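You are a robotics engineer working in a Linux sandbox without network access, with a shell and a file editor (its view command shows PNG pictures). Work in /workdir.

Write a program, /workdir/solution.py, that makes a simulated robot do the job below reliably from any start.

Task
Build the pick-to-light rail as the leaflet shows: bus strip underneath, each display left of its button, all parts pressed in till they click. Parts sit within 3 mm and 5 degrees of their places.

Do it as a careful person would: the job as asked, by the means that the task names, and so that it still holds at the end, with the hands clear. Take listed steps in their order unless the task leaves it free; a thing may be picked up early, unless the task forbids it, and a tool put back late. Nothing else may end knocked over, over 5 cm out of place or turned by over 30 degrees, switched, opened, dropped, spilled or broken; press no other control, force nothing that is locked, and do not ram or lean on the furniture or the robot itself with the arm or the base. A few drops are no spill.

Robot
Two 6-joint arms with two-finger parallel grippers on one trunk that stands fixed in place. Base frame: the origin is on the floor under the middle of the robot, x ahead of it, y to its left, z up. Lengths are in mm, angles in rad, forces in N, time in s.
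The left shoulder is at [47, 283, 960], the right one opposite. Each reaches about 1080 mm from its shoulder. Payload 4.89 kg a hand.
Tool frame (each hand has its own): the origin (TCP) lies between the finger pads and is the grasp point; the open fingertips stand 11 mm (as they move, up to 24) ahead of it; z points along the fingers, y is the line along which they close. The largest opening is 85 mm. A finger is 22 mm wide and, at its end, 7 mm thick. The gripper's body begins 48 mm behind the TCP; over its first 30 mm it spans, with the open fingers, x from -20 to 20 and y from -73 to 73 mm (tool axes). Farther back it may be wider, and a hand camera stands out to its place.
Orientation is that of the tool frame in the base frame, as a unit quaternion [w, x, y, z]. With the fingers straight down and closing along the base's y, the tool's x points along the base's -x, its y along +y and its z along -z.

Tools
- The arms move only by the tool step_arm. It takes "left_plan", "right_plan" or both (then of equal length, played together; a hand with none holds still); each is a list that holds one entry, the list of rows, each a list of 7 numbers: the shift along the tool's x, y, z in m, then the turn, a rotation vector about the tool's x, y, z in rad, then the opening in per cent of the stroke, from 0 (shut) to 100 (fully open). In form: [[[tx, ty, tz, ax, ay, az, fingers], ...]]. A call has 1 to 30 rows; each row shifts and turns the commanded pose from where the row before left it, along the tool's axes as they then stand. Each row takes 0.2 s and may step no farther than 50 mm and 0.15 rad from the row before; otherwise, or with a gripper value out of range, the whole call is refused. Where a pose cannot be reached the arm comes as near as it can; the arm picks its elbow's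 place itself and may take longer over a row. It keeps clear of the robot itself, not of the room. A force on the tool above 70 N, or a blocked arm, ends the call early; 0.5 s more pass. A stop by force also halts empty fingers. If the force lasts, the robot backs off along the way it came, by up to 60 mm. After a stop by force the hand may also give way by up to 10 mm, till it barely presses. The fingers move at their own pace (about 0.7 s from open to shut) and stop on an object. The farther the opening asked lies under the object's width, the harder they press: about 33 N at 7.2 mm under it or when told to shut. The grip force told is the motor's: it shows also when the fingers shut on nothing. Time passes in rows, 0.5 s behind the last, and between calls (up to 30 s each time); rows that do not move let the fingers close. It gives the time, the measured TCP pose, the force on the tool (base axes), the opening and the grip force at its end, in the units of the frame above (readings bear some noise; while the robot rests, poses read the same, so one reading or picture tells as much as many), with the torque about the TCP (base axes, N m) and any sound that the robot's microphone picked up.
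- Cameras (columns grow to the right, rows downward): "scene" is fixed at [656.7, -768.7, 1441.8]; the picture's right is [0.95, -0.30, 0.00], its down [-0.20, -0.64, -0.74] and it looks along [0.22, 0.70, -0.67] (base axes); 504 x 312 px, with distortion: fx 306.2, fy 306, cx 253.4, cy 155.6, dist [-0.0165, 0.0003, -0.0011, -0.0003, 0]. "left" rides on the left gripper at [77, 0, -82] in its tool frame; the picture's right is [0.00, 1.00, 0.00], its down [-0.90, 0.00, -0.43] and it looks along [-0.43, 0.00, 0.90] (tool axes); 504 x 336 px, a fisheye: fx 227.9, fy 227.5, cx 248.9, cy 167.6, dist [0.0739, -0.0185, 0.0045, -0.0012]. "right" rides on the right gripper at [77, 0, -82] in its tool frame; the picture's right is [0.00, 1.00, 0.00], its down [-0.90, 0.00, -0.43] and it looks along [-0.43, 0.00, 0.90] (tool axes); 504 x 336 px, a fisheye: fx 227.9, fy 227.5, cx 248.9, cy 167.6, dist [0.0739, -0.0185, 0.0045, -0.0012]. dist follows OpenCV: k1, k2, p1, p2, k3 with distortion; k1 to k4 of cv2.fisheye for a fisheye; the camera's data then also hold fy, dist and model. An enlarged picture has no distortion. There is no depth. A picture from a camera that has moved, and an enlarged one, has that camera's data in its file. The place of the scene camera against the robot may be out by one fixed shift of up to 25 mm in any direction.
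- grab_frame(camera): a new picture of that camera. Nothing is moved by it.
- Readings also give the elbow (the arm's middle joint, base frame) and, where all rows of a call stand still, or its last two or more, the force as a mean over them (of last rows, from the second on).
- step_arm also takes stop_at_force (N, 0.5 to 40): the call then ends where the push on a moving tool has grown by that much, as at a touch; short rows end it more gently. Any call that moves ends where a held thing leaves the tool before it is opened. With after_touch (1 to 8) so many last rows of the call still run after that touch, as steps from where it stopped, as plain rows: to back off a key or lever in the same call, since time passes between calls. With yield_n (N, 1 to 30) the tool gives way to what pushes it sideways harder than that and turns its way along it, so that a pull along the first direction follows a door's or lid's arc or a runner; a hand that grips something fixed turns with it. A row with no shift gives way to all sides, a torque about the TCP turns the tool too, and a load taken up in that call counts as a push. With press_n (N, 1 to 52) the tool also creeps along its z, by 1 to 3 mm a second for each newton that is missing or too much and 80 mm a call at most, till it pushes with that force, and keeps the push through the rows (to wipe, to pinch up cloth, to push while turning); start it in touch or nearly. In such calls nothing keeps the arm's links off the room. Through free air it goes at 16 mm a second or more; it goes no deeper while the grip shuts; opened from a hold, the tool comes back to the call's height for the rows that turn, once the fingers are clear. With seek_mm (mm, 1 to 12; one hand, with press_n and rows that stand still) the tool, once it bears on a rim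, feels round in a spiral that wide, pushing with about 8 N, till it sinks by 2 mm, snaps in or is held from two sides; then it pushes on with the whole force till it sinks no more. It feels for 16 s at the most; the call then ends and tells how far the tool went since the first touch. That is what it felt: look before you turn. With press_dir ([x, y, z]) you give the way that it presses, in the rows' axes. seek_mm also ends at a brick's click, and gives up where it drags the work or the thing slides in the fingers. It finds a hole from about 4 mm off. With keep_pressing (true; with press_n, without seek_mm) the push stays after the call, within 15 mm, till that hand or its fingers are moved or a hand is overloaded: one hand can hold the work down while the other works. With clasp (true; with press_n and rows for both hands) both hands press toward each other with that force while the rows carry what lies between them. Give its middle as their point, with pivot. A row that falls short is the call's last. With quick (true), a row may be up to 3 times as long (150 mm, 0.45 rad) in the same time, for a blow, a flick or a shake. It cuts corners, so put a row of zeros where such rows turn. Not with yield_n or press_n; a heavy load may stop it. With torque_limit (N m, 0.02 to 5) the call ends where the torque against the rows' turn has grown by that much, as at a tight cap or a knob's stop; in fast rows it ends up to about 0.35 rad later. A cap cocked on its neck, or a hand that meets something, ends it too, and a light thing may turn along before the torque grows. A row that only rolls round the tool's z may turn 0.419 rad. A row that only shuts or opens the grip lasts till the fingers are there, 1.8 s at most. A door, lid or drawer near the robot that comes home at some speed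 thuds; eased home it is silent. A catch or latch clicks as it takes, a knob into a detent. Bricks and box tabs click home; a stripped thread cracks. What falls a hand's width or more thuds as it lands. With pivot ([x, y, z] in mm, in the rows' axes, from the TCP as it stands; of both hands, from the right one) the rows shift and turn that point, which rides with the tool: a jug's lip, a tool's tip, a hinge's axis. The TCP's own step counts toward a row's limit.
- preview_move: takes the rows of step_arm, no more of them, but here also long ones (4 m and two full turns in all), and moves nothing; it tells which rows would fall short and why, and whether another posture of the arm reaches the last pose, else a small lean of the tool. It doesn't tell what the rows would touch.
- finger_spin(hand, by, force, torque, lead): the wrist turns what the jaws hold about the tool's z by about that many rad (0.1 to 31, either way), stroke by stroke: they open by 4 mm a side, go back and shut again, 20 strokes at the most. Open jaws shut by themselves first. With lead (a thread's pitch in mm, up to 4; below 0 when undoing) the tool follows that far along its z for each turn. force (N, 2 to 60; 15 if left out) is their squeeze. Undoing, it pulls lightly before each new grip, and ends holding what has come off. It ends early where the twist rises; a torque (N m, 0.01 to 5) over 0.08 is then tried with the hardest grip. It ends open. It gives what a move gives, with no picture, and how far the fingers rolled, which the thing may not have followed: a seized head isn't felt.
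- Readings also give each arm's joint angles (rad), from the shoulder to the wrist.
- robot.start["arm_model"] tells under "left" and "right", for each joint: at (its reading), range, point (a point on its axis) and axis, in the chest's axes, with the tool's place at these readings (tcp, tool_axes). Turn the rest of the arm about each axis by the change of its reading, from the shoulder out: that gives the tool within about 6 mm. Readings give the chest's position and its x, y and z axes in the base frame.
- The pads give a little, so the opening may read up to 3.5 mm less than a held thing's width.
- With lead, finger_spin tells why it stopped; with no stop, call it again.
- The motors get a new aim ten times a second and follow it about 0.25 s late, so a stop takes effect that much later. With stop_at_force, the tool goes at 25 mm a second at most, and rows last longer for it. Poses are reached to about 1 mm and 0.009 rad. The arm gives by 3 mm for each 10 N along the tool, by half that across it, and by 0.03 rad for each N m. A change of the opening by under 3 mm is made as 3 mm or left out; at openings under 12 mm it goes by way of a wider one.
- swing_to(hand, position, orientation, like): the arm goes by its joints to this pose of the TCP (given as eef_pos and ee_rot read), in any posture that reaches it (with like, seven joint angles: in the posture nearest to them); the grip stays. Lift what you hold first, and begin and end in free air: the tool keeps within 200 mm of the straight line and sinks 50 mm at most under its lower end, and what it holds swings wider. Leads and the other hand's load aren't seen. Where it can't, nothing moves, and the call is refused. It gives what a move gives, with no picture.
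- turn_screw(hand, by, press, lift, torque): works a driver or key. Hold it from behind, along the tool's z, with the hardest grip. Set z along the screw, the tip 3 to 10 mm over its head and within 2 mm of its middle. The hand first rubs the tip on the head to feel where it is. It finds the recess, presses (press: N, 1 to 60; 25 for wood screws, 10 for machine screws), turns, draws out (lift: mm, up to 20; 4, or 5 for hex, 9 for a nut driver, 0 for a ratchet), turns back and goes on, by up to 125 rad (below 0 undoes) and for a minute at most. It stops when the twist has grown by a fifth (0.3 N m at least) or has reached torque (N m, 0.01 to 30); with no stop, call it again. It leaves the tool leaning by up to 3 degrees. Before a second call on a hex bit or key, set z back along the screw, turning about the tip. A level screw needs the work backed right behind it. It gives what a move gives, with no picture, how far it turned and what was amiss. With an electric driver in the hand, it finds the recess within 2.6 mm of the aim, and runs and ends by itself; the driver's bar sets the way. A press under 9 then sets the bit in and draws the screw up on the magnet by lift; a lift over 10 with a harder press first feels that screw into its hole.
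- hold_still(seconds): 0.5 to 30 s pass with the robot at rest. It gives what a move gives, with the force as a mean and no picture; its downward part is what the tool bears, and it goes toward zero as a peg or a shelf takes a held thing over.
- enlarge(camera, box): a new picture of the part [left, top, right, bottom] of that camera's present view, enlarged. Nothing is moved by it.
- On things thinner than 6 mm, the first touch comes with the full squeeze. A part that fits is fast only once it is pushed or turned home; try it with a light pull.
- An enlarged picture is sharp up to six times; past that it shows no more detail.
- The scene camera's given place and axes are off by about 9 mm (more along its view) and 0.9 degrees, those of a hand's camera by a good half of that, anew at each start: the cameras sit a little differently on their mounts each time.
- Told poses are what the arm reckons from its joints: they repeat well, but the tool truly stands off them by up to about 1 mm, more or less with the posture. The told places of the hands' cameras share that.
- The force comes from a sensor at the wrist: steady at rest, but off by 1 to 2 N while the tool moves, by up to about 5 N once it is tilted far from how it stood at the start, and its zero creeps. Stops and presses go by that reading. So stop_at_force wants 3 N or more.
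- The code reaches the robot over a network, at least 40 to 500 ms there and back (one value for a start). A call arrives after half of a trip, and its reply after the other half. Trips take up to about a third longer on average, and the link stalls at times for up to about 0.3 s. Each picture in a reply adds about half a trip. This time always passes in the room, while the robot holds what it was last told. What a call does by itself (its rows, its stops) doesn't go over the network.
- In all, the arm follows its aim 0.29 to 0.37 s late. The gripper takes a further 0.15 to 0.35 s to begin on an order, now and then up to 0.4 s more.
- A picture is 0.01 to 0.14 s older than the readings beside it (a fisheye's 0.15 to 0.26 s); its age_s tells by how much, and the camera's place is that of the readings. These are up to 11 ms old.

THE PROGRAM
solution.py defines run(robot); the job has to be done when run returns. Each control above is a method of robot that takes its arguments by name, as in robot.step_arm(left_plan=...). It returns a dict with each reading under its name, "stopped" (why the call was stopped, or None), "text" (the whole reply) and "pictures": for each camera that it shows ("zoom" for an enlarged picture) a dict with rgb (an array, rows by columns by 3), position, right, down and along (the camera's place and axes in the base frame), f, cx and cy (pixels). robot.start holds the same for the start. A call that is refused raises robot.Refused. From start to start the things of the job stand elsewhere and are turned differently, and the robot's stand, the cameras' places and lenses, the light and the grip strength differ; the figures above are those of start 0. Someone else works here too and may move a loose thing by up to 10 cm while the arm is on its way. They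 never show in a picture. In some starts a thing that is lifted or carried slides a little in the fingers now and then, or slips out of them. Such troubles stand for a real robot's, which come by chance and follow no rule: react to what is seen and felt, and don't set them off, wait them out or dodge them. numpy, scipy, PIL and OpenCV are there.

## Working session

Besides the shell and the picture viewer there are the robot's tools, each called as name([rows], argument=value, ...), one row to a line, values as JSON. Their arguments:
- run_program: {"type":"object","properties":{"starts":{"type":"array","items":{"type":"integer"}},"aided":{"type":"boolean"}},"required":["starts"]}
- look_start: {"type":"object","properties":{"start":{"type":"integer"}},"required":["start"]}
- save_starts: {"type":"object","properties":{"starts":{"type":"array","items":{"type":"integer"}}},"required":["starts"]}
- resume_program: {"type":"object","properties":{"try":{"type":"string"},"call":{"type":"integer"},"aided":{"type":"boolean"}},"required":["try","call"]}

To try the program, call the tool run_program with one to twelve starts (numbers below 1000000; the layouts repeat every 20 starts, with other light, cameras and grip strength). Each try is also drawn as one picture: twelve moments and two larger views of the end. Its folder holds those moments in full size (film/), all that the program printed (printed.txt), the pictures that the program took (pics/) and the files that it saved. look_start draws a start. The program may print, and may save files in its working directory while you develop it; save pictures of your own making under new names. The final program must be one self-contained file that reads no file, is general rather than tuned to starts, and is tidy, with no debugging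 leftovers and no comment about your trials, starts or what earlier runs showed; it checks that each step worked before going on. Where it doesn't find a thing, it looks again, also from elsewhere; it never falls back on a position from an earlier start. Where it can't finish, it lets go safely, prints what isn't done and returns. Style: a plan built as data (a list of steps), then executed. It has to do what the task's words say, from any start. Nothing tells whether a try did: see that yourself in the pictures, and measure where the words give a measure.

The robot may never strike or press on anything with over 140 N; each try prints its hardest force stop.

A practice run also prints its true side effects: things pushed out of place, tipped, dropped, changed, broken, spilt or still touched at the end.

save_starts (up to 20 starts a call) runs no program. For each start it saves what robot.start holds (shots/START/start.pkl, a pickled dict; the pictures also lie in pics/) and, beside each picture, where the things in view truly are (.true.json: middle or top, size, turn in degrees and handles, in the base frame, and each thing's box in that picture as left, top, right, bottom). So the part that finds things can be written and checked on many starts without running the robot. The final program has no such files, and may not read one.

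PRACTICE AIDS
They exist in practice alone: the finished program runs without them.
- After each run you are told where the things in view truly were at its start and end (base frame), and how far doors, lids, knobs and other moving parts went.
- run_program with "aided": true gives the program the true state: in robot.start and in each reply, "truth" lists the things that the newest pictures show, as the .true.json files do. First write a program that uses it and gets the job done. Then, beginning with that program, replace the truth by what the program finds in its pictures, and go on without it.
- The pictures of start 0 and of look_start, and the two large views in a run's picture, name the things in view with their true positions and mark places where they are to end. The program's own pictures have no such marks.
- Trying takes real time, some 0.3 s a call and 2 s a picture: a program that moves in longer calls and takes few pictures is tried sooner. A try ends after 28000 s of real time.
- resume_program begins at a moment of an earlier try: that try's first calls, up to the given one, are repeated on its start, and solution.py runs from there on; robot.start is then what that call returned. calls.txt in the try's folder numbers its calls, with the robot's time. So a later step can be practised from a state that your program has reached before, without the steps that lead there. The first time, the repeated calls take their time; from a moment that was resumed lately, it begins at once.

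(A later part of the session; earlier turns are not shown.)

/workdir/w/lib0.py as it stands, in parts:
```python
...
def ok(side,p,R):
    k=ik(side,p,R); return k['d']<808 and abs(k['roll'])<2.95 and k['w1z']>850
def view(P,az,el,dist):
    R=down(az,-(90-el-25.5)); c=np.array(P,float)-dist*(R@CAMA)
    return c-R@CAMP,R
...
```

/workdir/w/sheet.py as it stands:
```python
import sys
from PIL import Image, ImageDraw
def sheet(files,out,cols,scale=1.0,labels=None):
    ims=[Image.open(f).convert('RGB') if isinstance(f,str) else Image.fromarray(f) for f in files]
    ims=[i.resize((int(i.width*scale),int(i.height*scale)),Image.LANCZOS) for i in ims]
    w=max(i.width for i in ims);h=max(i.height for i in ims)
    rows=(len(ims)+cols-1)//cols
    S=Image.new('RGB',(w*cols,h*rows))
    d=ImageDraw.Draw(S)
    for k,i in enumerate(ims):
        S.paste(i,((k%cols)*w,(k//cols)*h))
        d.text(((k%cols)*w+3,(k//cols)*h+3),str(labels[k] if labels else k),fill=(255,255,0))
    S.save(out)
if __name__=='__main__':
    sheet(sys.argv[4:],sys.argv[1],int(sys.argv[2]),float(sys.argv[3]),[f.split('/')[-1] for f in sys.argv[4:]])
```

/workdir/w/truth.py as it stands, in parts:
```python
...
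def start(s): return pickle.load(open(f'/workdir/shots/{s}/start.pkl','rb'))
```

View /workdir/w/a.png

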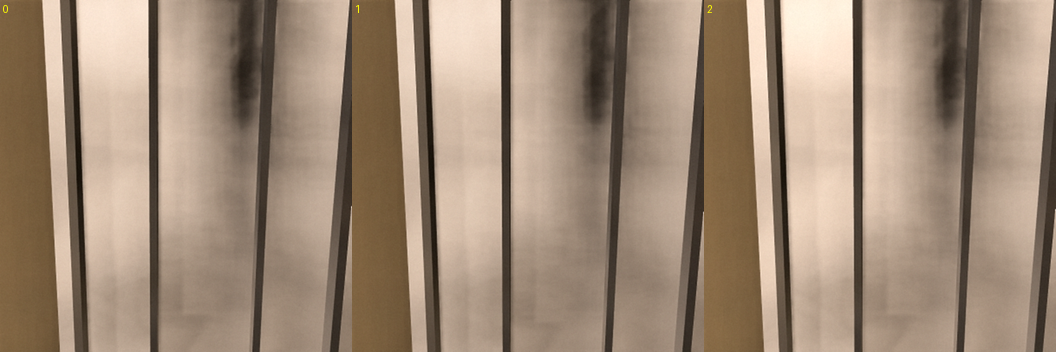

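```bash
cd /workdir
cat > w/vis.py <<'E'
import itertools

import cv2
import numpy as np
from scipy.ndimage import gaussian_filter1d, maximum_filter1d
from scipy.optimize import least_squares
from scipy.spatial.transform import Rotation

X, Y, Z = np.eye(3)


# ---------------------------------------------------------------- poses

def pose(position=(0, 0, 0), axes=np.eye(3)):
    T = np.eye(4)
    T[:3, :3], T[:3, 3] = axes, position
    return T


def shift(x=0.0, y=0.0, z=0.0):
    return pose((x, y, z))


def turn(axis, degrees):
    return pose(axes=cv2.Rodrigues(np.radians(degrees) * axis)[0])


def twist(v):
    """Pose from a shift (mm) and a rotation vector (degrees)."""
    return pose(v[:3], cv2.Rodrigues(np.radians(v[3:6]))[0])


def untwist(T):
    return np.r_[T[:3, 3], Rotation.from_matrix(T[:3, :3]).as_rotvec(degrees=True)]


def inv(T):
    return pose(-T[:3, :3].T @ T[:3, 3], T[:3, :3].T)


def apply(T, points):
    return np.asarray(points, float) @ T[:3, :3].T + T[:3, 3]


def unit(v):
    return v / (np.linalg.norm(v, axis=-1, keepdims=True) + 1e-12)


def heading(v):
    return np.degrees(np.arctan2(v[1], v[0]))


# ---------------------------------------------------------------- shapes

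def box(xs, ys, zs):
    return np.sort(np.array([xs, ys, zs], float), axis=1).T


def corners(b):
    return np.array(list(itertools.product(*b.T)))


def box_edges(b, radius=0.0, skip=()):
    """Edges (start, end, face normal, face normal, rounding) of a box, but for those of some faces."""
    edges = []
    for k, (si, sj) in itertools.product(range(3), itertools.product((0, 1), repeat=2)):
        i, j = [n for n in range(3) if n != k]
        normals = np.eye(3)[i] * (2 * si - 1), np.eye(3)[j] * (2 * sj - 1)
        if not any(n @ s > 0.5 for n in normals for s in skip):
            ends = b.copy()
            ends[:, i], ends[:, j] = b[si, i], b[sj, j]
            edges.append((*ends, *normals, radius))
    return edges


def line(start, end, n1=Z, n2=None):
    return np.array(start, float), np.array(end, float), unit(n1), unit(n1 if n2 is None else n2), 0.0


class Shape:
    """Boxes that hide what lies behind them, and points along the edges that a camera can find."""

    def __init__(self, boxes, edges, spacing=2.0):
        self.boxes = boxes
        rows = []
        for a, b, n1, n2, radius in edges:
            length = np.linalg.norm(b - a)
            count = int(max(length - 3.5, 0) / max(spacing, length / 120)) + 1
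            for s in np.linspace(1.75, length - 1.75, count) if count > 1 else [length / 2]:
                rows.append([*(a + (b - a) * s / length), *unit(b - a), *n1, *n2, radius])
        self.points, self.tangents, self.n1, self.n2, self.radius = np.split(np.array(rows), [3, 6, 9, 12], axis=1)

    def outline(self, T, eye, blockers=()):
        """Edge points and their directions, in the shape's frame, that are seen from the eye."""
        local_eye = apply(inv(T), eye)
        sight = unit(local_eye - self.points)
        front1, front2 = (sight * self.n1).sum(1) > 0.03, (sight * self.n2).sum(1) > 0.03
        seen = (front1 | front2) & ~hidden(self.points, local_eye, self.boxes)
        for frame, boxes in blockers:
            local = inv(frame)
            seen &= ~hidden(apply(local @ T, self.points), apply(local, eye), boxes)
        corner = self.n1 + self.n2
        bulge = unit(np.cross(self.tangents, sight))
        bulge *= np.sign((bulge * corner).sum(1, keepdims=True))
        bulge[front1 & front2] = unit(corner)[front1 & front2]
        return (self.points + self.radius * (bulge - corner))[seen], self.tangents[seen]


def hidden(points, eye, boxes):
    way = eye - points
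    way[np.abs(way) < 1e-6] = 1e-6
    out = np.zeros(len(points), bool)
    for low, high in boxes:
        a, b = (low - points) / way, (high - points) / way
        out |= np.maximum(a, b).min(1) > np.maximum(np.minimum(a, b).max(1), 0) + 0.001
    return out


# ---------------------------------------------------------------- fitting shapes to pictures

class View:
    """An enlarged picture and the pose of its camera (axes: right, down, along)."""

    def __init__(self, picture, mount_error=np.eye(4)):
        u, _, vt = np.linalg.svd(np.column_stack([picture["right"], picture["down"], picture["along"]]))
        self.told = pose(picture["position"], u @ vt)
        self.pose = self.told @ mount_error
        self.rgb = np.asarray(picture["rgb"], np.float32)
        self.f, self.centre = picture["f"], np.array([picture["cx"], picture["cy"]])
        self.blockers = []

    @property
    def eye(self):
        return self.pose[:3, 3]

    def project(self, points, camera=None):
        q = apply(inv(self.pose if camera is None else camera), points)
        return self.centre + self.f * q[..., :2] / np.maximum(q[..., 2:], 1.0)

    def on_plane(self, pixels, height):
        pixels = np.asarray(pixels, float)
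        rays = np.concatenate([(pixels - self.centre) / self.f, np.ones_like(pixels[..., :1])], -1) @ self.pose[:3, :3].T
        return self.eye + rays * (height - self.eye[2]) / np.minimum(rays[..., 2:], -1e-3)

    def shows(self, points, margin=4):
        uv = self.project(points)
        return np.all((uv > margin) & (uv < np.array(self.rgb.shape[1::-1]) - 1 - margin), axis=-1)

    def sample(self, pixels):
        flat = np.clip(pixels, -9, 9999).astype(np.float32).reshape(len(pixels), -1, 2)
        return cv2.remap(self.rgb, flat[..., 0], flat[..., 1], cv2.INTER_LINEAR,
                         borderMode=cv2.BORDER_REPLICATE).reshape(*pixels.shape[:-1], 3)


class Scan:
    """Contrast across each visible edge point of a shape, out to `reach` mm either side."""
    STEP = 0.5

    def __init__(self, view, shape, T, reach, blockers=()):
        points, tangents = shape.outline(T, view.eye, [*blockers, *view.blockers])
        inside = view.shows(apply(T, points))
        self.view, self.points = view, points[inside]
        if not len(self.points):
            return
        world = apply(T, self.points)
        self.pixels = view.project(world)
        along = view.project(apply(T, self.points + tangents[inside])) - self.pixels
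        self.normals = unit(along)[:, ::-1] * (-1, 1)
        self.scale = float(np.median(view.f / ((world - view.eye) @ view.pose[:3, 2])))
        self.reach = max(reach * self.scale, 1.5)
        half = int((self.reach + 3) / self.STEP)
        self.offsets = np.arange(-half, half + 1) * self.STEP
        grid = (self.pixels[:, None, None] + self.offsets[:, None, None] * self.normals[:, None, None]
                + np.linspace(-0.8, 0.8, 5)[:, None] * along[:, None, None])
        slope = gaussian_filter1d(view.sample(grid).mean(2), 1.8, axis=1, order=1) / self.STEP
        self.contrast = np.linalg.norm(slope, axis=2)

    def moved(self, T, camera=None):
        """How far each point has moved across its edge, in pixels, with the shape at T."""
        return ((self.view.project(apply(T, self.points), camera) - self.pixels) * self.normals).sum(1)

    def strength(self):
        c = self.contrast
        crest = c >= maximum_filter1d(c, 5, axis=1)
        return crest * c ** 2 / (c ** 2 + 5.0 ** 2)

    def pick(self):
        """Take the best edge near each point."""
        c, rows = self.contrast, np.arange(len(self.points))
        merit = self.strength() * (np.abs(self.offsets) <= self.reach) * np.exp(-(self.offsets / self.reach) ** 2)
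        k = np.clip(merit.argmax(1), 1, len(self.offsets) - 2)
        bend = np.minimum(c[rows, k - 1] - 2 * c[rows, k] + c[rows, k + 1], -1e-6)
        self.found = self.offsets[k] + self.STEP * np.clip((c[rows, k - 1] - c[rows, k + 1]) / (2 * bend), -1, 1)
        self.weight = np.sqrt(self.strength()[rows, k]) * (merit[rows, k] > 0.05)
        return self

    def errors(self, T, camera=None):
        return (self.moved(T, camera) - self.found) * self.weight


def scans(views, shape, T, reach, blockers=()):
    return [s for s in (Scan(v, shape, T, reach, blockers) for v in views) if len(s.points)]


def vote(views, shape, T, spans, step, blockers=()):
    """Grid search round T for the pose whose edges meet most contrast. spans: (twist direction, range) each."""
    lever = max(np.linalg.norm(np.array(shape.boxes), axis=2).max(), 1.0)
    reach = sum(span * (np.linalg.norm(d[:3]) + np.radians(np.linalg.norm(d[3:])) * lever) for d, span in spans)
    found = scans(views, shape, T, min(reach, 25.0), blockers)
    if not found:
        return T
    rates = [np.column_stack([s.moved(T @ twist(d * 0.1)) * 10 for d, _ in spans]) for s in found]
    mm_per_unit = np.max([np.percentile(np.abs(r), 90, axis=0) / s.scale for s, r in zip(found, rates)], axis=0)
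    counts = [int(min(np.ceil(span * rate / step), 20)) for (_, span), rate in zip(spans, mm_per_unit)]
    grid = np.array(list(itertools.product(*[np.arange(-n, n + 1) * span / max(n, 1)
                                             for n, (_, span) in zip(counts, spans)])), np.float32)
    score = np.zeros(len(grid))
    for s, rate in zip(found, rates):
        keep = np.arange(0, len(rate), len(rate) // 300 + 1)
        width = max(0.5 * step * s.scale / s.STEP, 1.5)
        strength = np.minimum(gaussian_filter1d(s.strength()[keep], width, axis=1) * width * 2.5, 1)
        index = np.rint(grid @ rate[keep].T.astype(np.float32) / s.STEP).astype(np.int32) + len(s.offsets) // 2
        score += strength[np.arange(len(keep)), np.clip(index, 0, len(s.offsets) - 1)].sum(1) * len(rate) / len(keep)
    score *= 1 - 0.02 * ((grid / [span for _, span in spans]) ** 2).sum(1)
    return T @ twist(grid[score.argmax()] @ np.array([d for d, _ in spans]))


def solve(errors, spread, start=None):
    """Robust least squares for parameters that are expected within `spread` of zero."""
    x = np.zeros(len(spread)) if start is None else start.copy()
    for _ in range(4):
        e = errors(x)
        J = np.column_stack([(errors(x + 0.01 * d) - e) / 0.01 for d in np.eye(len(x))])
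        w = 0.25 / (1 + (e / 0.7) ** 2)
        prior = 1 / np.square(spread)
        x -= np.linalg.solve(J.T @ (J * w[:, None]) + np.diag(prior), J.T @ (w * e) + prior * x)
    return x


def refine(views, shape, T, spread, blockers=(), reaches=(1.0, 0.6, 0.4), frame=None):
    """Fit T to the nearest edges. spread: the play (mm, degrees) along and about the axes of `frame`.
    Returns the pose and the share of the shape's visible edges that was found."""
    frame = T if frame is None else frame
    x, spread = np.zeros(6), np.maximum(spread, 1e-4)

    def placed(v):
        return frame @ twist(v) @ inv(frame) @ T

    for reach in reaches:
        found = [s.pick() for s in scans(views, shape, placed(x), reach, blockers)]
        if not found:
            return T, 0.0
        x = solve(lambda v: np.concatenate([s.errors(placed(v)) for s in found]), spread, x)
    hits = np.concatenate([(np.abs(s.moved(placed(x)) - s.found) < max(0.25 * s.scale, 1.0)) & (s.weight > 0.35)
                           for s in found])
    return placed(x), float(hits.mean()) * min(len(hits) / 20, 1)
E
cat > w/dbg.py <<'E'
import numpy as np, cv2, pickle, glob
from sheet import sheet
np.set_printoptions(precision=2,suppress=True,linewidth=200)
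def load(f): return pickle.load(open(f,'rb'))
def draw(view,items,up=1,gamma=0.6,im=None):
    if im is None:
        im=np.ascontiguousarray((255*(view.rgb/255.)**gamma).astype(np.uint8)); im=cv2.resize(im,None,fx=up,fy=up,interpolation=cv2.INTER_CUBIC)
    for k,it in enumerate(items):
        shape,T=it[:2]; P=shape.outline(T,view.eye,[*(it[2] if len(it)>2 else ()),*view.blockers])[0]
        for u,v in (view.project(P@T[:3,:3].T+T[:3,3])+.5)*up-.5:
            if abs(u)<5000 and abs(v)<5000: cv2.circle(im,(int(u*16),int(v*16)),12,[(0,255,255),(255,0,255),(0,255,0)][k%3],-1,cv2.LINE_AA,4)
    return im
E
cat > w/t.py <<'E'
from vis import *
from dbg import *
from PIL import Image
T=shift(813,50,740)@turn(Z,-90)
xs=np.arange(-255,255,1/3); ys=np.arange(30,-30,-1/3); G=np.stack(np.meshgrid(xs,ys),-1)
P=apply(T,np.concatenate([G,np.full(G.shape[:2]+(1,),15.)],-1)); rows=[]
for f in sorted(glob.glob('/workdir/runs/008_start19/c*.pkl')):
    v=View(load(f)['pic']); im=(v.sample(v.project(P))*v.shows(P)[...,None]).astype(np.uint8)
    d=im[[50,130]].mean(0).mean(1); ok=v.shows(P[50])&v.shows(P[130])
    from scipy.signal import find_peaks
    pk=find_peaks(-gaussian_filter1d(d,2),prominence=45,height=-45)[0]
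    print(f[-11:],np.round([xs[k] for k in pk if ok[k]],1))
E
cd w; python3 t.py
```

```text
cleft00.pkl [-248.  -231.7 -146. ]
cleft01.pkl [-148.3 -126.7  -67.3]
cleft02.pkl [-38.7  -7.   32.   53. ]
cleft03.pkl [ 50.7 110.  141. ]
cleft04.pkl [-231.3 -144.  -122.7]
cleft05.pkl [-226.3 -140.7]
cleft06.pkl [-64.3 -34.3]
cleft07.pkl [-63. -32.]
cleft08.pkl [54.7]
cleft09.pkl [-139.7 -118. ]
cleft10.pkl [-138.7 -117.3]
cleft11.pkl [-147.3 -126.   -67.3]
right12.pkl [145.7 183.7 230.  246. ]
right13.pkl [ 56.7 115.  146. ]
right14.pkl [146.7 184.3 230.3]
right15.pkl [144.3 182.7 228. ]
right16.pkl [34.7 55.3]
right17.pkl [34.7 55.7]
right18.pkl [112.7 143.7 181.7]
right19.pkl [112.3 143.3 181.3]
right20.pkl [115.  146.  184.3 230.3]
```

```bash
cd /workdir/w; python3 - <<'E'
s=open('vis.py').read()
s=s.replace("""        seen = (front1 | front2) & ~hidden(self.points, local_eye, self.boxes)
""","""        marked = (self.radius[:, 0] > 0) | ((self.n1 * self.n2).sum(1) > 0.99)
        seen = np.where(marked, front1 | front2, front1 ^ front2) & ~hidden(self.points, local_eye, self.boxes)
""")
open('vis.py','w').write(s)
E
cat > bundle.py <<'E'
from vis import *
from dbg import *
from scipy.spatial import cKDTree
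D0=dict(out=20.,top=18.,inn=17.,H=18.,ledge=9.5,gro=8.,t=1.3,sh=14.3,ridge=16.3,rin=8.)
D0.update({f'r{i}':v for i,v in enumerate([-244.2,-228.2,-144.2,-123.2,-65.2,-34.8,-3.8,34.2,55.2,113.2,144.2,182.2,228.2,244.2])})
def channel(d):
    B=[];E=[]
    for s in(-1,1):
        B.append(box((-245.5,245.5),(s*d['top'],s*d['out']),(0,d['H']-.05)))
        B.append(box((-245.5,245.5),(s*d['inn'],s*d['out']),(0,16)))
        for y,z in((d['out'],d['H']),(d['top'],d['H'])): E.append(line((-245.5,s*y,z),(245.5,s*y,z)))
        for i in range(14):
            x=d[f'r{i}']; t=d['t']; y0,y1=s*8,s*17
            B.append(box((x-t+.05,x+t-.05),(y0,y1),(0,d['sh'])))
            up=[unit(np.array([q*(d['ridge']-d['sh']),0,t])) for q in(-1,1)]
            E.append(line((x,y0,d['ridge']),(x,y1,d['ridge']),*up))
            for q,n in zip((-1,1),up):
                E.append(line((x+q*t,y0,d['sh']),(x+q*t,y1,d['sh']),q*X,n))
                if abs(i-6.5+q)<7: E.append(line((x+q*t,y0,d['ledge']),(x+q*t,y1,d['ledge']),q*X))
            if i<13: E.append(line((x+2,s*d['gro'],d['ledge']),(d[f'r{i+1}']-2,s*d['gro'],d['ledge'])))
    return B,E
def mk(d,ref=None):
    B,E=channel(d)
    if ref is None: return Shape(B,E),E
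    # same topology
    out=[]
    for (a,b,*_),(a0,b0,*_) in zip(E,ref):
        L=np.linalg.norm(b0-a0); n=int(max(L-3.5,0)/max(2,L/120))+1
        s=np.linspace(1.75,L-1.75,n) if n>1 else np.array([L/2]); out.append(a+(b-a)*s[:,None]/L)
    return np.concatenate(out)
if __name__=='__main__':
    fs=sorted(glob.glob('/workdir/runs/008_start19/c*.pkl')); pics=[load(f)['pic'] for f in fs]; side=[int('right' in f) for f in fs]
    keys=list(D0); n=len(keys); base=np.array([D0[k] for k in keys]); T0=shift(813,50,740)@turn(Z,-90)
    S,_=mk(D0); Ts=[]
    for p in pics:
        v=View(p); best=None
        for dz in(-4,0,4):
            T=vote([v],S,T0@shift(z=dz),[(np.eye(6)[0],8),(np.eye(6)[1],8),(np.eye(6)[5],.01)],.5)
            c=apply(inv(T),v.on_plane([252,252],755)); F=T@shift(c[0],0,15)
            T,q=refine([v],S,T,[3,3,3,.5,.5,1],reaches=(1.5,1,.6,.4),frame=F)
            if best is None or q>best[0]: best=(q,T)
        Ts.append(best[1]); print(round(best[0],2),end=' ')
    print()
    x=np.zeros(n+12+3+6*len(pics))
    spread=np.r_[[.01,1,1,.01]+[1]*(n-4),[5,5,5,.5,.5,.5]*2,1,1,1,[.4,.4,.4,.05,.05,.05]*len(pics)]
    def cam(x,j): 
        return twist(x[n+12+3+6*j:][:6]*[1,1,1,0,0,0])@View(pics[j]).told@twist(x[n+6*side[j]:][:6])@twist(x[n+12+3+6*j:][:6]*[0,0,0,1,1,1])
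    def chan(x): return T0@twist(np.r_[x[n+12:n+14],0,0,0,x[n+14]])
    told=[View(p).told for p in pics]
    def cam(x,j):
        o=x[n+15+6*j:][:6]; return shift(*o[:3])@told[j]@twist(x[n+6*side[j]:][:6])@twist(o*[0,0,0,1,1,1])
    for it,reach in enumerate([.6,.6,.4,.4]):
        d=dict(zip(keys,base+x[:n])); S,E=mk(d); tree=cKDTree(S.points); sc=[]
        for j,p in enumerate(pics):
            v=View(p)
            if it==0: s=Scan(v,S,Ts[j],reach).pick()
            else: v.pose=cam(x,j); s=Scan(v,S,chan(x),reach).pick()
            s.idx=tree.query(s.points)[1]; sc.append(s)
        cache={}
        def err(x,parts=False):
            k=x[:n].tobytes()
            if k not in cache: cache[k]=mk(dict(zip(keys,base+x[:n])),E)
            P=cache[k]; out=[]
            for j,s in enumerate(sc): s.points=P[s.idx]; out.append(s.errors(chan(x),cam(x,j)))
            return out if parts else np.concatenate(out)
        if it==0: x=least_squares(lambda x:np.r_[err(x)*.3,x/spread],x,max_nfev=4).x
        x=solve(err,spread,x)
        print(np.median(abs(err(x))),{k:round(float(v),2) for k,v in zip(keys,base+x[:n])})
    print(np.diff((base+x[:n])[10:])); print(x[n:n+12].reshape(2,6),x[n+12:n+15]); print(x[n+15:].reshape(-1,6)[:,:3].T, [round(float(np.median(abs(e))),2) for e in err(x,True)])
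    pickle.dump(x[n:n+12].reshape(2,6),open('fix19.pkl','wb'))
    ims=[]
    for j in(0,2,4,6,9,16):
        v=View(pics[j]); v.pose=cam(x,j); ims.append(draw(v,[(S,chan(x))]))
    sheet(ims,'a.png',3)
E
time python3 bundle.py
```

```text
0.98 1.0 0.99 0.88 0.92 0.99 1.0 1.0 1.0 0.72 0.95 0.89 0.99 1.0 0.99 1.0 1.0 1.0 1.0 1.0 0.8 
0.08282685115811418 {'out': 20.0, 'top': 17.93, 'inn': 17.0, 'H': 18.0, 'ledge': 9.97, 'gro': 7.95, 't': 1.31, 'sh': 14.87, 'ridge': 16.93, 'rin': 8.0, 'r0': -243.46, 'r1': -227.49, 'r2': -143.59, 'r3': -122.62, 'r4': -64.68, 'r5': -34.7, 'r6': -3.77, 'r7': 34.1, 'r8': 55.08, 'r9': 112.88, 'r10': 143.8, 'r11': 181.74, 'r12': 227.63, 'r13': 243.58}
0.07951290937935619 {'out': 20.0, 'top': 17.93, 'inn': 17.0, 'H': 18.0, 'ledge': 10.04, 'gro': 7.94, 't': 1.31, 'sh': 14.91, 'ridge': 17.0, 'rin': 8.0, 'r0': -243.39, 'r1': -227.43, 'r2': -143.57, 'r3': -122.6, 'r4': -64.69, 'r5': -34.71, 'r6': -3.72, 'r7': 34.07, 'r8': 55.03, 'r9': 112.86, 'r10': 143.79, 'r11': 181.72, 'r12': 227.6, 'r13': 243.54}
0.07811959363888879 {'out': 20.0, 'top': 17.93, 'inn': 17.0, 'H': 18.0, 'ledge': 10.05, 'gro': 7.94, 't': 1.31, 'sh': 14.9, 'ridge': 17.0, 'rin': 8.0, 'r0': -243.39, 'r1': -227.42, 'r2': -143.57, 'r3': -122.6, 'r4': -64.69, 'r5': -34.71, 'r6': -3.72, 'r7': 34.07, 'r8': 55.03, 'r9': 112.86, 'r10': 143.79, 'r11': 181.71, 'r12': 227.59, 'r13': 243.54}
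0.07766527895046141 {'out': 20.0, 'top': 17.93, 'inn': 17.0, 'H': 18.0, 'ledge': 10.05, 'gro': 7.94, 't': 1.31, 'sh': 14.9, 'ridge': 17.0, 'rin': 8.0, 'r0': -243.39, 'r1': -227.42, 'r2': -143.57, 'r3': -122.6, 'r4': -64.69, 'r5': -34.71, 'r6': -3.72, 'r7': 34.07, 'r8': 55.03, 'r9': 112.86, 'r10': 143.78, 'r11': 181.71, 'r12': 227.59, 'r13': 243.54}
[15.97 83.85 20.97 57.91 29.97 30.99 37.79 20.96 57.83 30.92 37.93 45.88 15.95]
[[-2.61  1.97  7.45  0.55 -0.4  -0.41]
 [ 0.76 -0.71  3.86 -0.02  0.22 -0.09]] [ 0.7   0.14 -0.16]
[[ 0.15 -0.15 -0.01 -0.3   0.26  0.29 -0.12  0.02 -0.54 -1.13  0.4   0.17 -0.08 -0.05  0.16 -0.04  0.1   0.36  0.11  0.18  0.2 ]
 [-0.16 -0.18  0.27  0.3  -0.06  0.04  0.2   0.16  0.26  0.22  0.15  0.12 -0.05 -0.22 -0.13 -0.03 -0.11 -0.25 -0.18 -0.09 -0.13]
 [ 0.03 -0.01  0.02 -0.19  0.02  0.01  0.15 -0.05 -0.06  0.08 -0.08 -0.1  -0.13  0.02 -0.15 -0.09  0.15 -0.14  0.16  0.08  0.1 ]] [0.06, 0.06, 0.07, 0.07, 0.06, 0.07, 0.05, 0.06, 0.05, 0.04, 0.09, 0.19, 0.11, 0.1, 0.06, 0.07, 0.31, 0.06, 0.06, 0.08, 0.21]
real	0m16.205s
user	0m21.909s
sys	0m0.433s
```

View /workdir/w/a.png

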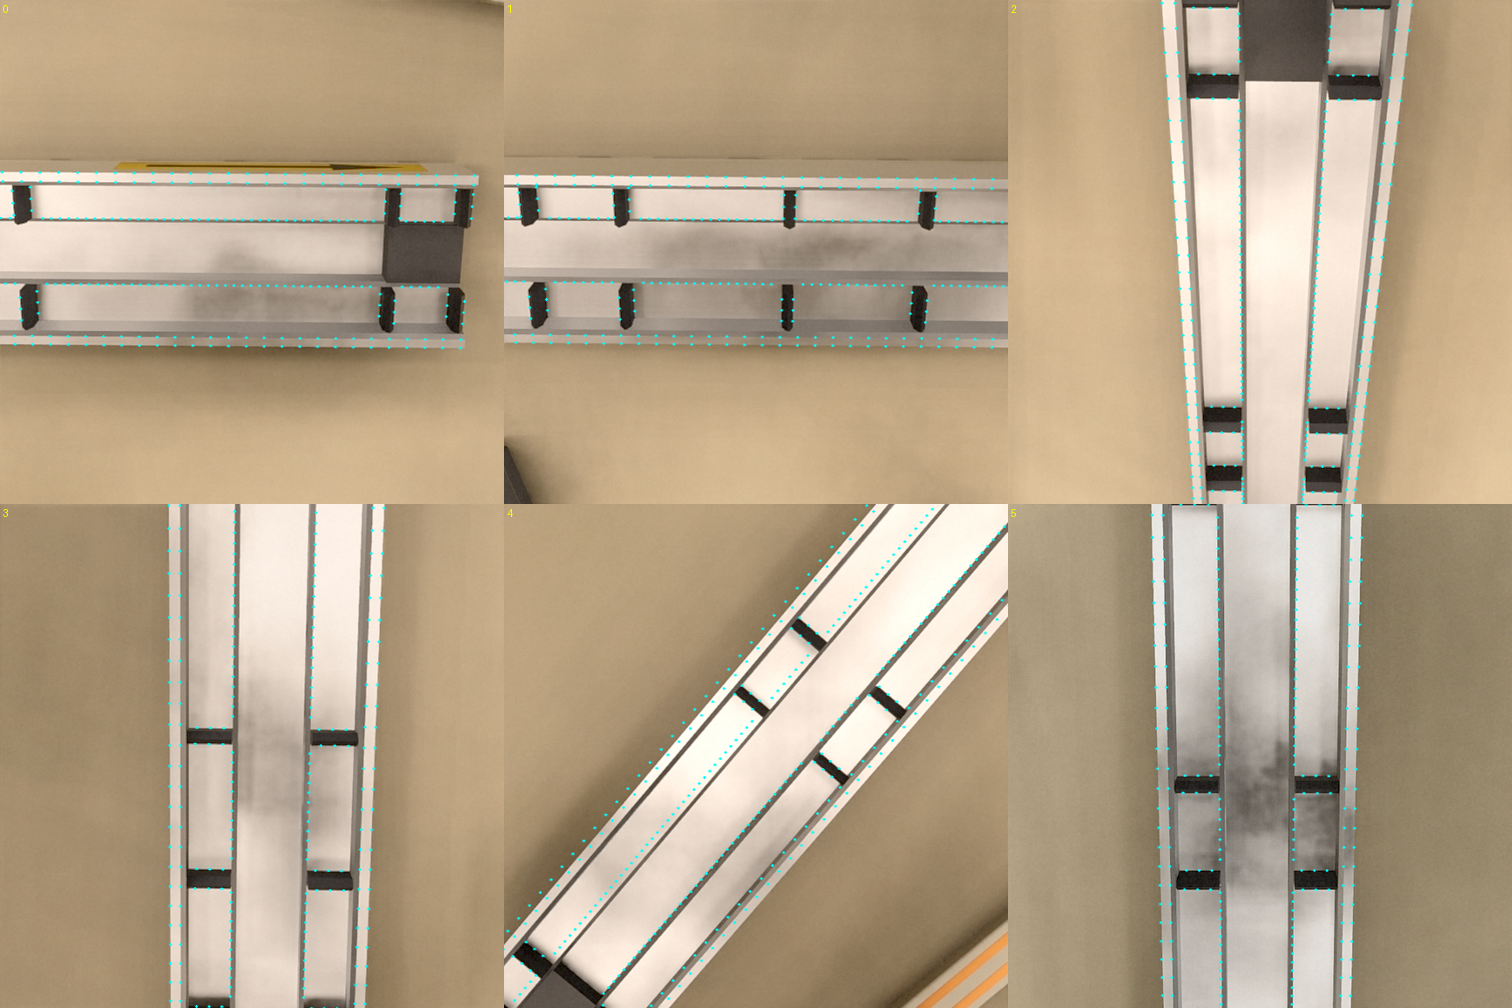

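```bash
cd /workdir/w
sed -e "s/^D0=dict.*/D0=dict(out=20.,top=17.93,inn=17.,H=18.,ledge=10,gro=7.95,t=1.3,sh=15,ridge=17,rin=8.)/" -e "s/^D0.update.*/D0.update({f'r{i}':v for i,v in enumerate(-244+np.cumsum([0.,16,84,21,58,30,31,38,21,58,31,38,46,16]))})/" -e "s/\[.01,1,1,.01\]+\[1\]\*(n-4)/[.01]*n/" -e "s/; pics=\[load/; fs.pop(9); pics=[load/" -i bundle.py; python3 bundle.py | tail -8 | cut -c1-260
cat > t.py <<'E'
from vis import *
from dbg import *
fix=load('fix19.pkl')[0]
d=load('/workdir/runs/008_start19/f85.pkl'); v=View(d['pic'],twist(fix)); tool=pose(d['p'],d['R'])
print(np.round(inv(tool)@v.told,4))
for s in range(3):
    st=load(f'/workdir/shots/{s}/start.pkl')
    for side in('left','right'):
        q=st[side+'_ee_rot']; tl=pose(st[side+'_eef_pos'],Rotation.from_quat([*q[1:],q[0]]).as_matrix()); m=inv(tl)@View(st['pictures'][side]).told
        print(m[:3,3],np.round(m[:3,2],4))
# rectify on the near face (x=11) and the inner faces
from PIL import Image
ims=[]
for o in(85,38):
    d=load(f'/workdir/runs/008_start19/f{o}.pkl'); v=View(d['pic'],twist(fix)); tool=pose(d['p'],d['R']); o=d['o']
    for s in(-1,1):
        a,b=np.meshgrid(np.arange(-14,14,.1),np.arange(-30,30,.1))
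        for P in(np.stack([a*0+11,s*(o/2+a),b],-1),np.stack([a,s*o/2+a*0,b],-1)):
            im=(255*(v.sample(v.project(apply(tool,P)))/255)**.5).astype(np.uint8); im[::50,::4]=255; im[::4,40::50]=255; ims.append(im)
sheet(ims[:6],'a.png',6,.9)
E
python3 t.py
```

```text
0.08954151470499452 {'out': 20.01, 'top': 17.94, 'inn': 17.0, 'H': 18.0, 'ledge': 10.0, 'gro': 7.95, 't': 1.3, 'sh': 15.0, 'ridge': 17.0, 'rin': 8.0, 'r0': -244.0, 'r1': -228.0, 'r2': -144.0, 'r3': -123.0, 'r4': -65.0, 'r5': -35.0, 'r6': -4.0, 'r7': 34.0, 'r8'
0.08978996172510634 {'out': 20.01, 'top': 17.94, 'inn': 17.0, 'H': 18.0, 'ledge': 10.0, 'gro': 7.95, 't': 1.3, 'sh': 15.0, 'ridge': 17.0, 'rin': 8.0, 'r0': -244.0, 'r1': -228.0, 'r2': -144.0, 'r3': -123.0, 'r4': -65.0, 'r5': -35.0, 'r6': -4.0, 'r7': 34.0, 'r8'
[16. 84. 21. 58. 30. 31. 38. 21. 58. 31. 38. 46. 16.]
[[-2.67  1.99  7.21  0.59 -0.39 -0.44]
 [ 0.7  -0.74  3.59 -0.04  0.22 -0.13]] [ 0.79  0.05 -0.12]
[[ 0.05 -0.18 -0.02 -0.25  0.08  0.08 -0.21 -0.12 -0.56  0.13  0.13 -0.09 -0.11  0.16  0.04  0.01  0.36  0.17  0.24  0.08]
 [ 0.23  0.08  0.37  0.14  0.23  0.49  0.28  0.45  0.1   0.43  0.35 -0.37 -0.34 -0.48 -0.35 -0.16 -0.29 -0.42 -0.32 -0.31]
 [ 0.06 -0.02  0.14 -0.09 -0.   -0.    0.05 -0.14 -0.13 -0.08 -0.   -0.09  0.04 -0.25 -0.12  0.06 -0.23  0.13  0.06  0.16]] [0.1, 0.08, 0.08, 0.1, 0.07, 0.09, 0.05, 0.07, 0.05, 0.09, 0.19, 0.12, 0.11, 0.06, 0.11, 0.31, 0.09, 0.07, 0.06, 0.22]
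[[ -0.    -0.9   -0.43  77.73]
 [  1.    -0.    -0.    -0.27]
 [  0.    -0.43   0.9  -81.1 ]
 [  0.     0.     0.     1.  ]]
[ 77.   -0.7 -81.5] [-0.43  0.    0.9 ]
[ 77.1   -0.06 -81.2 ] [-0.43  0.    0.9 ]
[ 77.4   0.2 -81.2] [-0.43 -0.    0.9 ]
[ 76.9   0.1 -81.1] [-0.43 -0.    0.9 ]
[ 76.5    0.05 -81.3 ] [-0.43  0.    0.9 ]
[ 75.14  -0.46 -78.15] [-0.43  0.    0.9 ]
```

View /workdir/w/a.png

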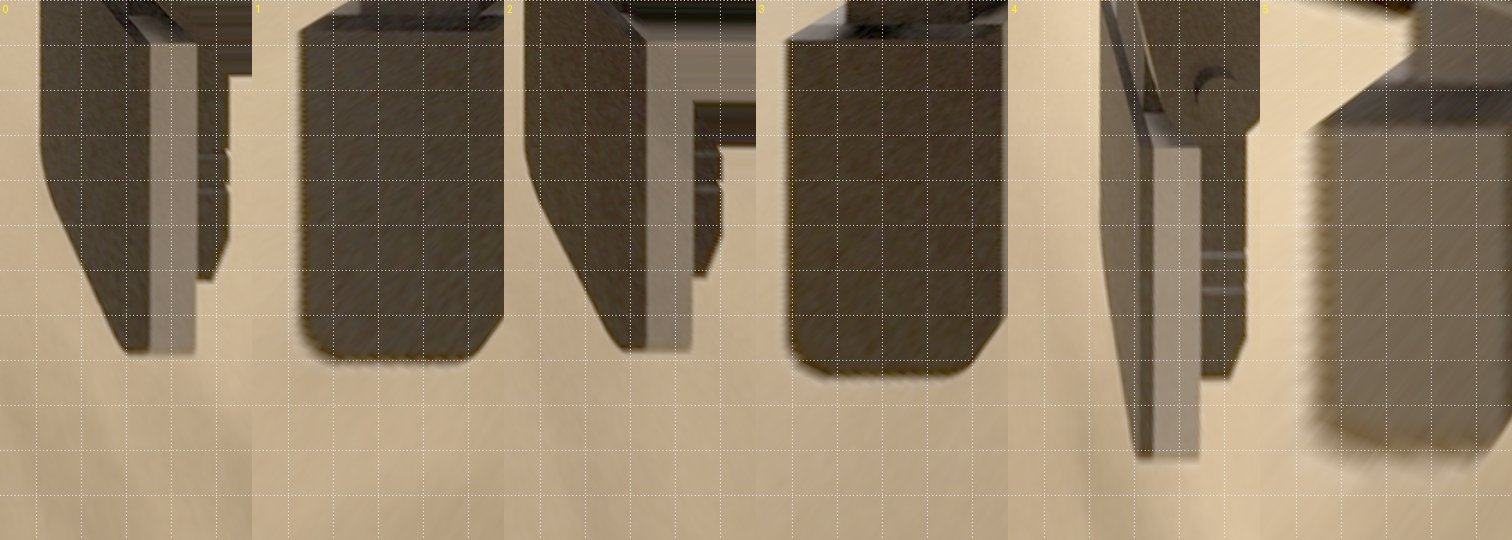

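```bash
cd /workdir/w; cat > t.py <<'E'
from vis import *
from dbg import *
M0=pose((77,0,-82),np.array([[0,-.9026,-.4305],[1,0,0],[0,-.4305,.9026]]))
for f in sorted(glob.glob('/workdir/runs/008_start19/[cf]*.pkl')):
    d=load(f); v=View(d['pic']); tool=pose(d['p'],d['R'])
    print(f[-11:],d['p'],untwist(inv(tool)@v.told@inv(M0)))
E
python3 t.py
```

```text
cleft00.pkl [823.3 248.9 838. ] [-0.04 -0.9   0.64 -0.01 -0.11  0.07]
cleft01.pkl [823.8 149.5 838.1] [-0.38 -0.39  0.49 -0.02 -0.07 -0.02]
cleft02.pkl [816.5  50.  839.1] [-0.14 -0.81  0.62  0.03 -0.06  0.05]
cleft03.pkl [809.6 -48.2 838.5] [-0.2  -0.58  0.87 -0.06 -0.02  0.09]
cleft04.pkl [812.5 248.2 820.6] [-0.86  0.    0.95  0.   -0.02  0.08]
cleft05.pkl [813.1 262.5 816.7] [ 0.63 -0.19  0.88  0.12  0.04  0.03]
cleft06.pkl [812.5  87.3 816.1] [-1.03  0.02  0.88  0.01 -0.02  0.03]
cleft07.pkl [812.3 133.  816.8] [ 0.67 -0.42  0.96  0.09  0.03  0.11]
cleft08.pkl [813.9 -11.2 819.9] [-0.59  0.18  0.7  -0.05 -0.05 -0.02]
cleft09.pkl [795.3 219.6 844.2] [0.56 0.39 0.95 0.12 0.06 0.07]
cleft10.pkl [795.4 210.8 876.3] [-0.07  0.61  1.02 -0.05  0.09  0.15]
cleft11.pkl [715.1 200.1 918.3] [-0.46 -1.15  0.76  0.01 -0.07  0.1 ]
right12.pkl [ 824.6 -149.6  837. ] [ 0.2  -0.19  0.5  -0.05  0.04  0.04]
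right13.pkl [823.8 -50.4 837.1] [-0.27 -0.2   0.83 -0.04  0.04  0.03]
right14.pkl [ 813.3 -147.9  820.3] [0.02 0.03 0.49 0.11 0.01 0.07]
right15.pkl [ 812.3 -163.5  816.6] [-0.02 -0.2   0.51 -0.05  0.06  0.02]
right16.pkl [813.4  12.9 817. ] [-0.05 -0.09  0.77  0.05  0.04 -0.2 ]
right17.pkl [813.1 -33.1 816.7] [-0.09 -0.37  0.42 -0.05  0.02 -0.09]
right18.pkl [ 796.8 -120.   843.8] [-0.05 -0.46  0.52 -0.04  0.04 -0.04]
right19.pkl [ 796.6 -112.7  876.2] [-0.19 -0.22  0.76 -0.05  0.13  0.11]
right20.pkl [715.4 -99.8 919.1] [ 0.18 -0.09  0.64  0.1  -0.04 -0.03]
rt19/f0.pkl [700.4 450.7 789.8] [ 0.91 -0.14  0.83 -0.02 -0.01  0.08]
t19/f20.pkl [699.3 449.6 789.7] [ 0.35 -0.45  0.22 -0.04 -0.01  0.1 ]
t19/f38.pkl [699.9 449.4 789.3] [ 1.09 -0.33  0.15  0.04 -0.01  0.1 ]
t19/f55.pkl [698.9 450.1 789.8] [ 0.93 -0.36  0.23  0.2  -0.04  0.11]
t19/f70.pkl [699.3 450.3 790. ] [ 0.7  -0.02  0.7   0.03 -0.    0.09]
t19/f85.pkl [699.5 449.8 789.8] [ 0.72 -0.44  0.89  0.02 -0.01  0.1 ]
```

```bash
cd /workdir/w; python3 - <<'E'
s=open('vis.py').read()
s=s.replace('''    def __init__(self, picture, mount_error=np.eye(4)):
        u, _, vt = np.linalg.svd(np.column_stack([picture["right"], picture["down"], picture["along"]]))
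        self.told = pose(picture["position"], u @ vt)
        self.pose = self.told @ mount_error
''','''    def __init__(self, picture, tool, mount):
        self.tool, self.pose = tool, tool @ mount
''')
s=s.replace('''class View:
''','''def camera_pose(picture):
    u, _, vt = np.linalg.svd(np.column_stack([picture["right"], picture["down"], picture["along"]]))
    return pose(picture["position"], u @ vt)


class View:
''')
open('vis.py','w').write(s)
open('dbg.py','a').write('''
from vis import *
M0=pose((77,0,-82),Rotation.from_matrix(np.array([[0,-.9026,-.4305],[1,0,0],[0,-.4305,.9026]])).as_matrix())
def oldview(d,fix=np.zeros(6)):
    return View(d['pic'],pose(d['p'],camera_pose(d['pic'])[:3,:3]@M0[:3,:3].T),M0@twist(fix))
''')
s=open('bundle.py').read()
s=s.replace("pics=[load(f)['pic']","pics=[load(f)").replace("View(p).told","oldview(p).pose").replace("View(p)","oldview(p)").replace("View(pics[j])","oldview(pics[j])")
open('bundle.py','w').write(s)
E
python3 bundle.py | tail -5 | cut -c1-260
cat > t.py <<'E'
from vis import *
from dbg import *
fix=load('fix19.pkl')[0]
D=dict(gap=0.,hw=11.,r=4.,pad=2.,th=7.5,L=37.5,dy=0,dx=0,roll=0,**{f't{o}':t for o,t in zip((85,70,55,38,20,0),(11,16,19.8,22.4,23.7,23.4))},**{f'g{o}':0 for o in(85,70,55,38,20,0)})
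def fingers(d,o,on):
    E=[];B=[]; tip=d[f't{on}']; hw=d['hw']; r=d['r']
    for s in(-1,1):
        y=s*(o/2+d['gap']+d[f'g{on}']); top=tip-d['L']; n=-s*Y
        B.append(box((-hw+.1,hw-.1),(y+s*.05,y+s*7),(top,tip-r)))
        E+=[line((-hw,y,top),(-hw,y,tip-r),n),line((r-hw,y,tip),(hw-r,y,tip),n),
            (np.array([hw,y-s*.5,tip]),np.array([hw,y+s*8,tip]),X,Z,r),
            line((hw,y+s*d['pad'],top),(hw,y+s*d['pad'],tip-r),X),line((hw,y+s*d['th'],top),(hw,y+s*d['th'],tip-r),X),
            (np.array([hw,y+s*1,top]),np.array([hw,y+s*8.5,top]),X,X,0)]
    return B,E
ds={o:load(f'/workdir/runs/008_start19/f{o}.pkl') for o in(85,70,55,38,20)}
keys=list(D); base=np.array([D[k] for k in keys]); x=np.zeros(len(keys))
from scipy.spatial import cKDTree
def pts(E,ref,eye):
    out=[]
    for (a,b,n1,n2,r),(a0,b0,*_) in zip(E,ref):
        L=np.linalg.norm(b0-a0); n=int(max(L-3.5,0)/1.)+1
        s=np.linspace(1.75,L-1.75,n) if n>1 else np.array([L/2]); P=a+(b-a)*s[:,None]/L
        if r:
            m=unit(np.cross(b-a,eye-P)); m*=np.sign(m@(n1+n2))[:,None]; P=P+r*(m-n1-n2)
        out.append(P)
    return np.concatenate(out)
eye=(M0@twist(fix))[:3,3]
off=lambda d:twist(np.array([d['dx'],d['dy'],0,0,0,d['roll']]))
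for reach in(1.2,.8,.5,.4):
    d=dict(zip(keys,base+x)); sc={}
    for o,q in ds.items():
        v=oldview(q,fix); B,E=fingers(d,q['o'],o); S=Shape(B,E,1.); s=Scan(v,S,v.tool@off(d),reach).pick(); s.E=E; s.S=S; s.idx=cKDTree(pts(E,E,eye)).query(s.points)[1]; sc[o]=s
    def err(x):
        d=dict(zip(keys,base+x)); out=[]
        for o,s in sc.items():
            s.points=pts(fingers(d,ds[o]['o'],o)[1],s.E,eye)[s.idx]; out.append(s.errors(s.view.tool@off(d)))
        return np.concatenate(out)
    x=solve(err,np.array([1.]*9+[1]*6+[.2]*6),x)
    print(np.median(abs(err(x))),{k:round(float(v),2) for k,v in zip(keys,base+x)})
sheet([draw(sc[o].view,[(sc[o].S,sc[o].view.tool@off(d))],up=1.5)[200:600] for o in(85,38)],'a.png',2)
E
python3 t.py
```

```text
[[-2.63  1.76  7.94  0.59 -0.42 -0.5 ]
 [ 0.46 -0.92  4.14 -0.01  0.25 -0.18]] [ 0.4  -0.04 -0.07]
[[-0.22 -0.06 -0.05 -0.34 -0.12 -0.02  0.77  0.08 -0.4  -0.09  0.18 -0.14  0.08  0.07  0.07 -0.07  0.14 -0.06  0.13  0.04]
 [-0.12  0.13  0.08  0.05 -0.09  0.19 -0.05  0.08  0.04  0.19 -0.07 -0.09 -0.06 -0.19 -0.05  0.15 -0.08  0.    0.   -0.06]
 [ 0.11  0.13  0.22 -0.17 -0.05  0.06 -0.04 -0.13 -0.12 -0.14  0.06  0.01 -0.1  -0.13 -0.05  0.02 -0.14  0.18 -0.01  0.13]] [0.07, 0.06, 0.08, 0.1, 0.08, 0.09, 0.09, 0.07, 0.05, 0.08, 0.18, 0.11, 0.11, 0.06, 0.1, 0.33, 0.07, 0.06, 0.06, 0.21]
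0.03597716468095317 {'gap': -0.1, 'hw': 10.88, 'r': 4.75, 'pad': 1.55, 'th': 6.61, 'L': 37.22, 'dy': 0.04, 'dx': 0.39, 'roll': -0.0, 't85': 10.85, 't70': 16.13, 't55': 19.89, 't38': 22.64, 't20': 24.07, 't0': 23.4, 'g85': -0.01, 'g70': -0.12, 'g55': 0.14, 'g38': -0.02, 'g20': 0.0, 'g0': 0.0}
0.0357965694462883 {'gap': -0.1, 'hw': 10.88, 'r': 4.72, 'pad': 1.56, 'th': 6.62, 'L': 37.2, 'dy': 0.04, 'dx': 0.38, 'roll': -0.0, 't85': 10.84, 't70': 16.13, 't55': 19.89, 't38': 22.64, 't20': 24.07, 't0': 23.4, 'g85': -0.01, 'g70': -0.12, 'g55': 0.14, 'g38': -0.02, 'g20': 0.0, 'g0': 0.0}
0.035752643454198034 {'gap': -0.1, 'hw': 10.88, 'r': 4.72, 'pad': 1.56, 'th': 6.62, 'L': 37.2, 'dy': 0.04, 'dx': 0.38, 'roll': -0.0, 't85': 10.84, 't70': 16.13, 't55': 19.89, 't38': 22.64, 't20': 24.06, 't0': 23.4, 'g85': -0.01, 'g70': -0.12, 'g55': 0.14, 'g38': -0.02, 'g20': 0.0, 'g0': 0.0}
0.03602526584486455 {'gap': -0.1, 'hw': 10.88, 'r': 4.72, 'pad': 1.56, 'th': 6.62, 'L': 37.2, 'dy': 0.04, 'dx': 0.38, 'roll': -0.0, 't85': 10.84, 't70': 16.13, 't55': 19.89, 't38': 22.64, 't20': 24.06, 't0': 23.4, 'g85': -0.01, 'g70': -0.12, 'g55': 0.14, 'g38': -0.02, 'g20': 0.0, 'g0': 0.0}
```

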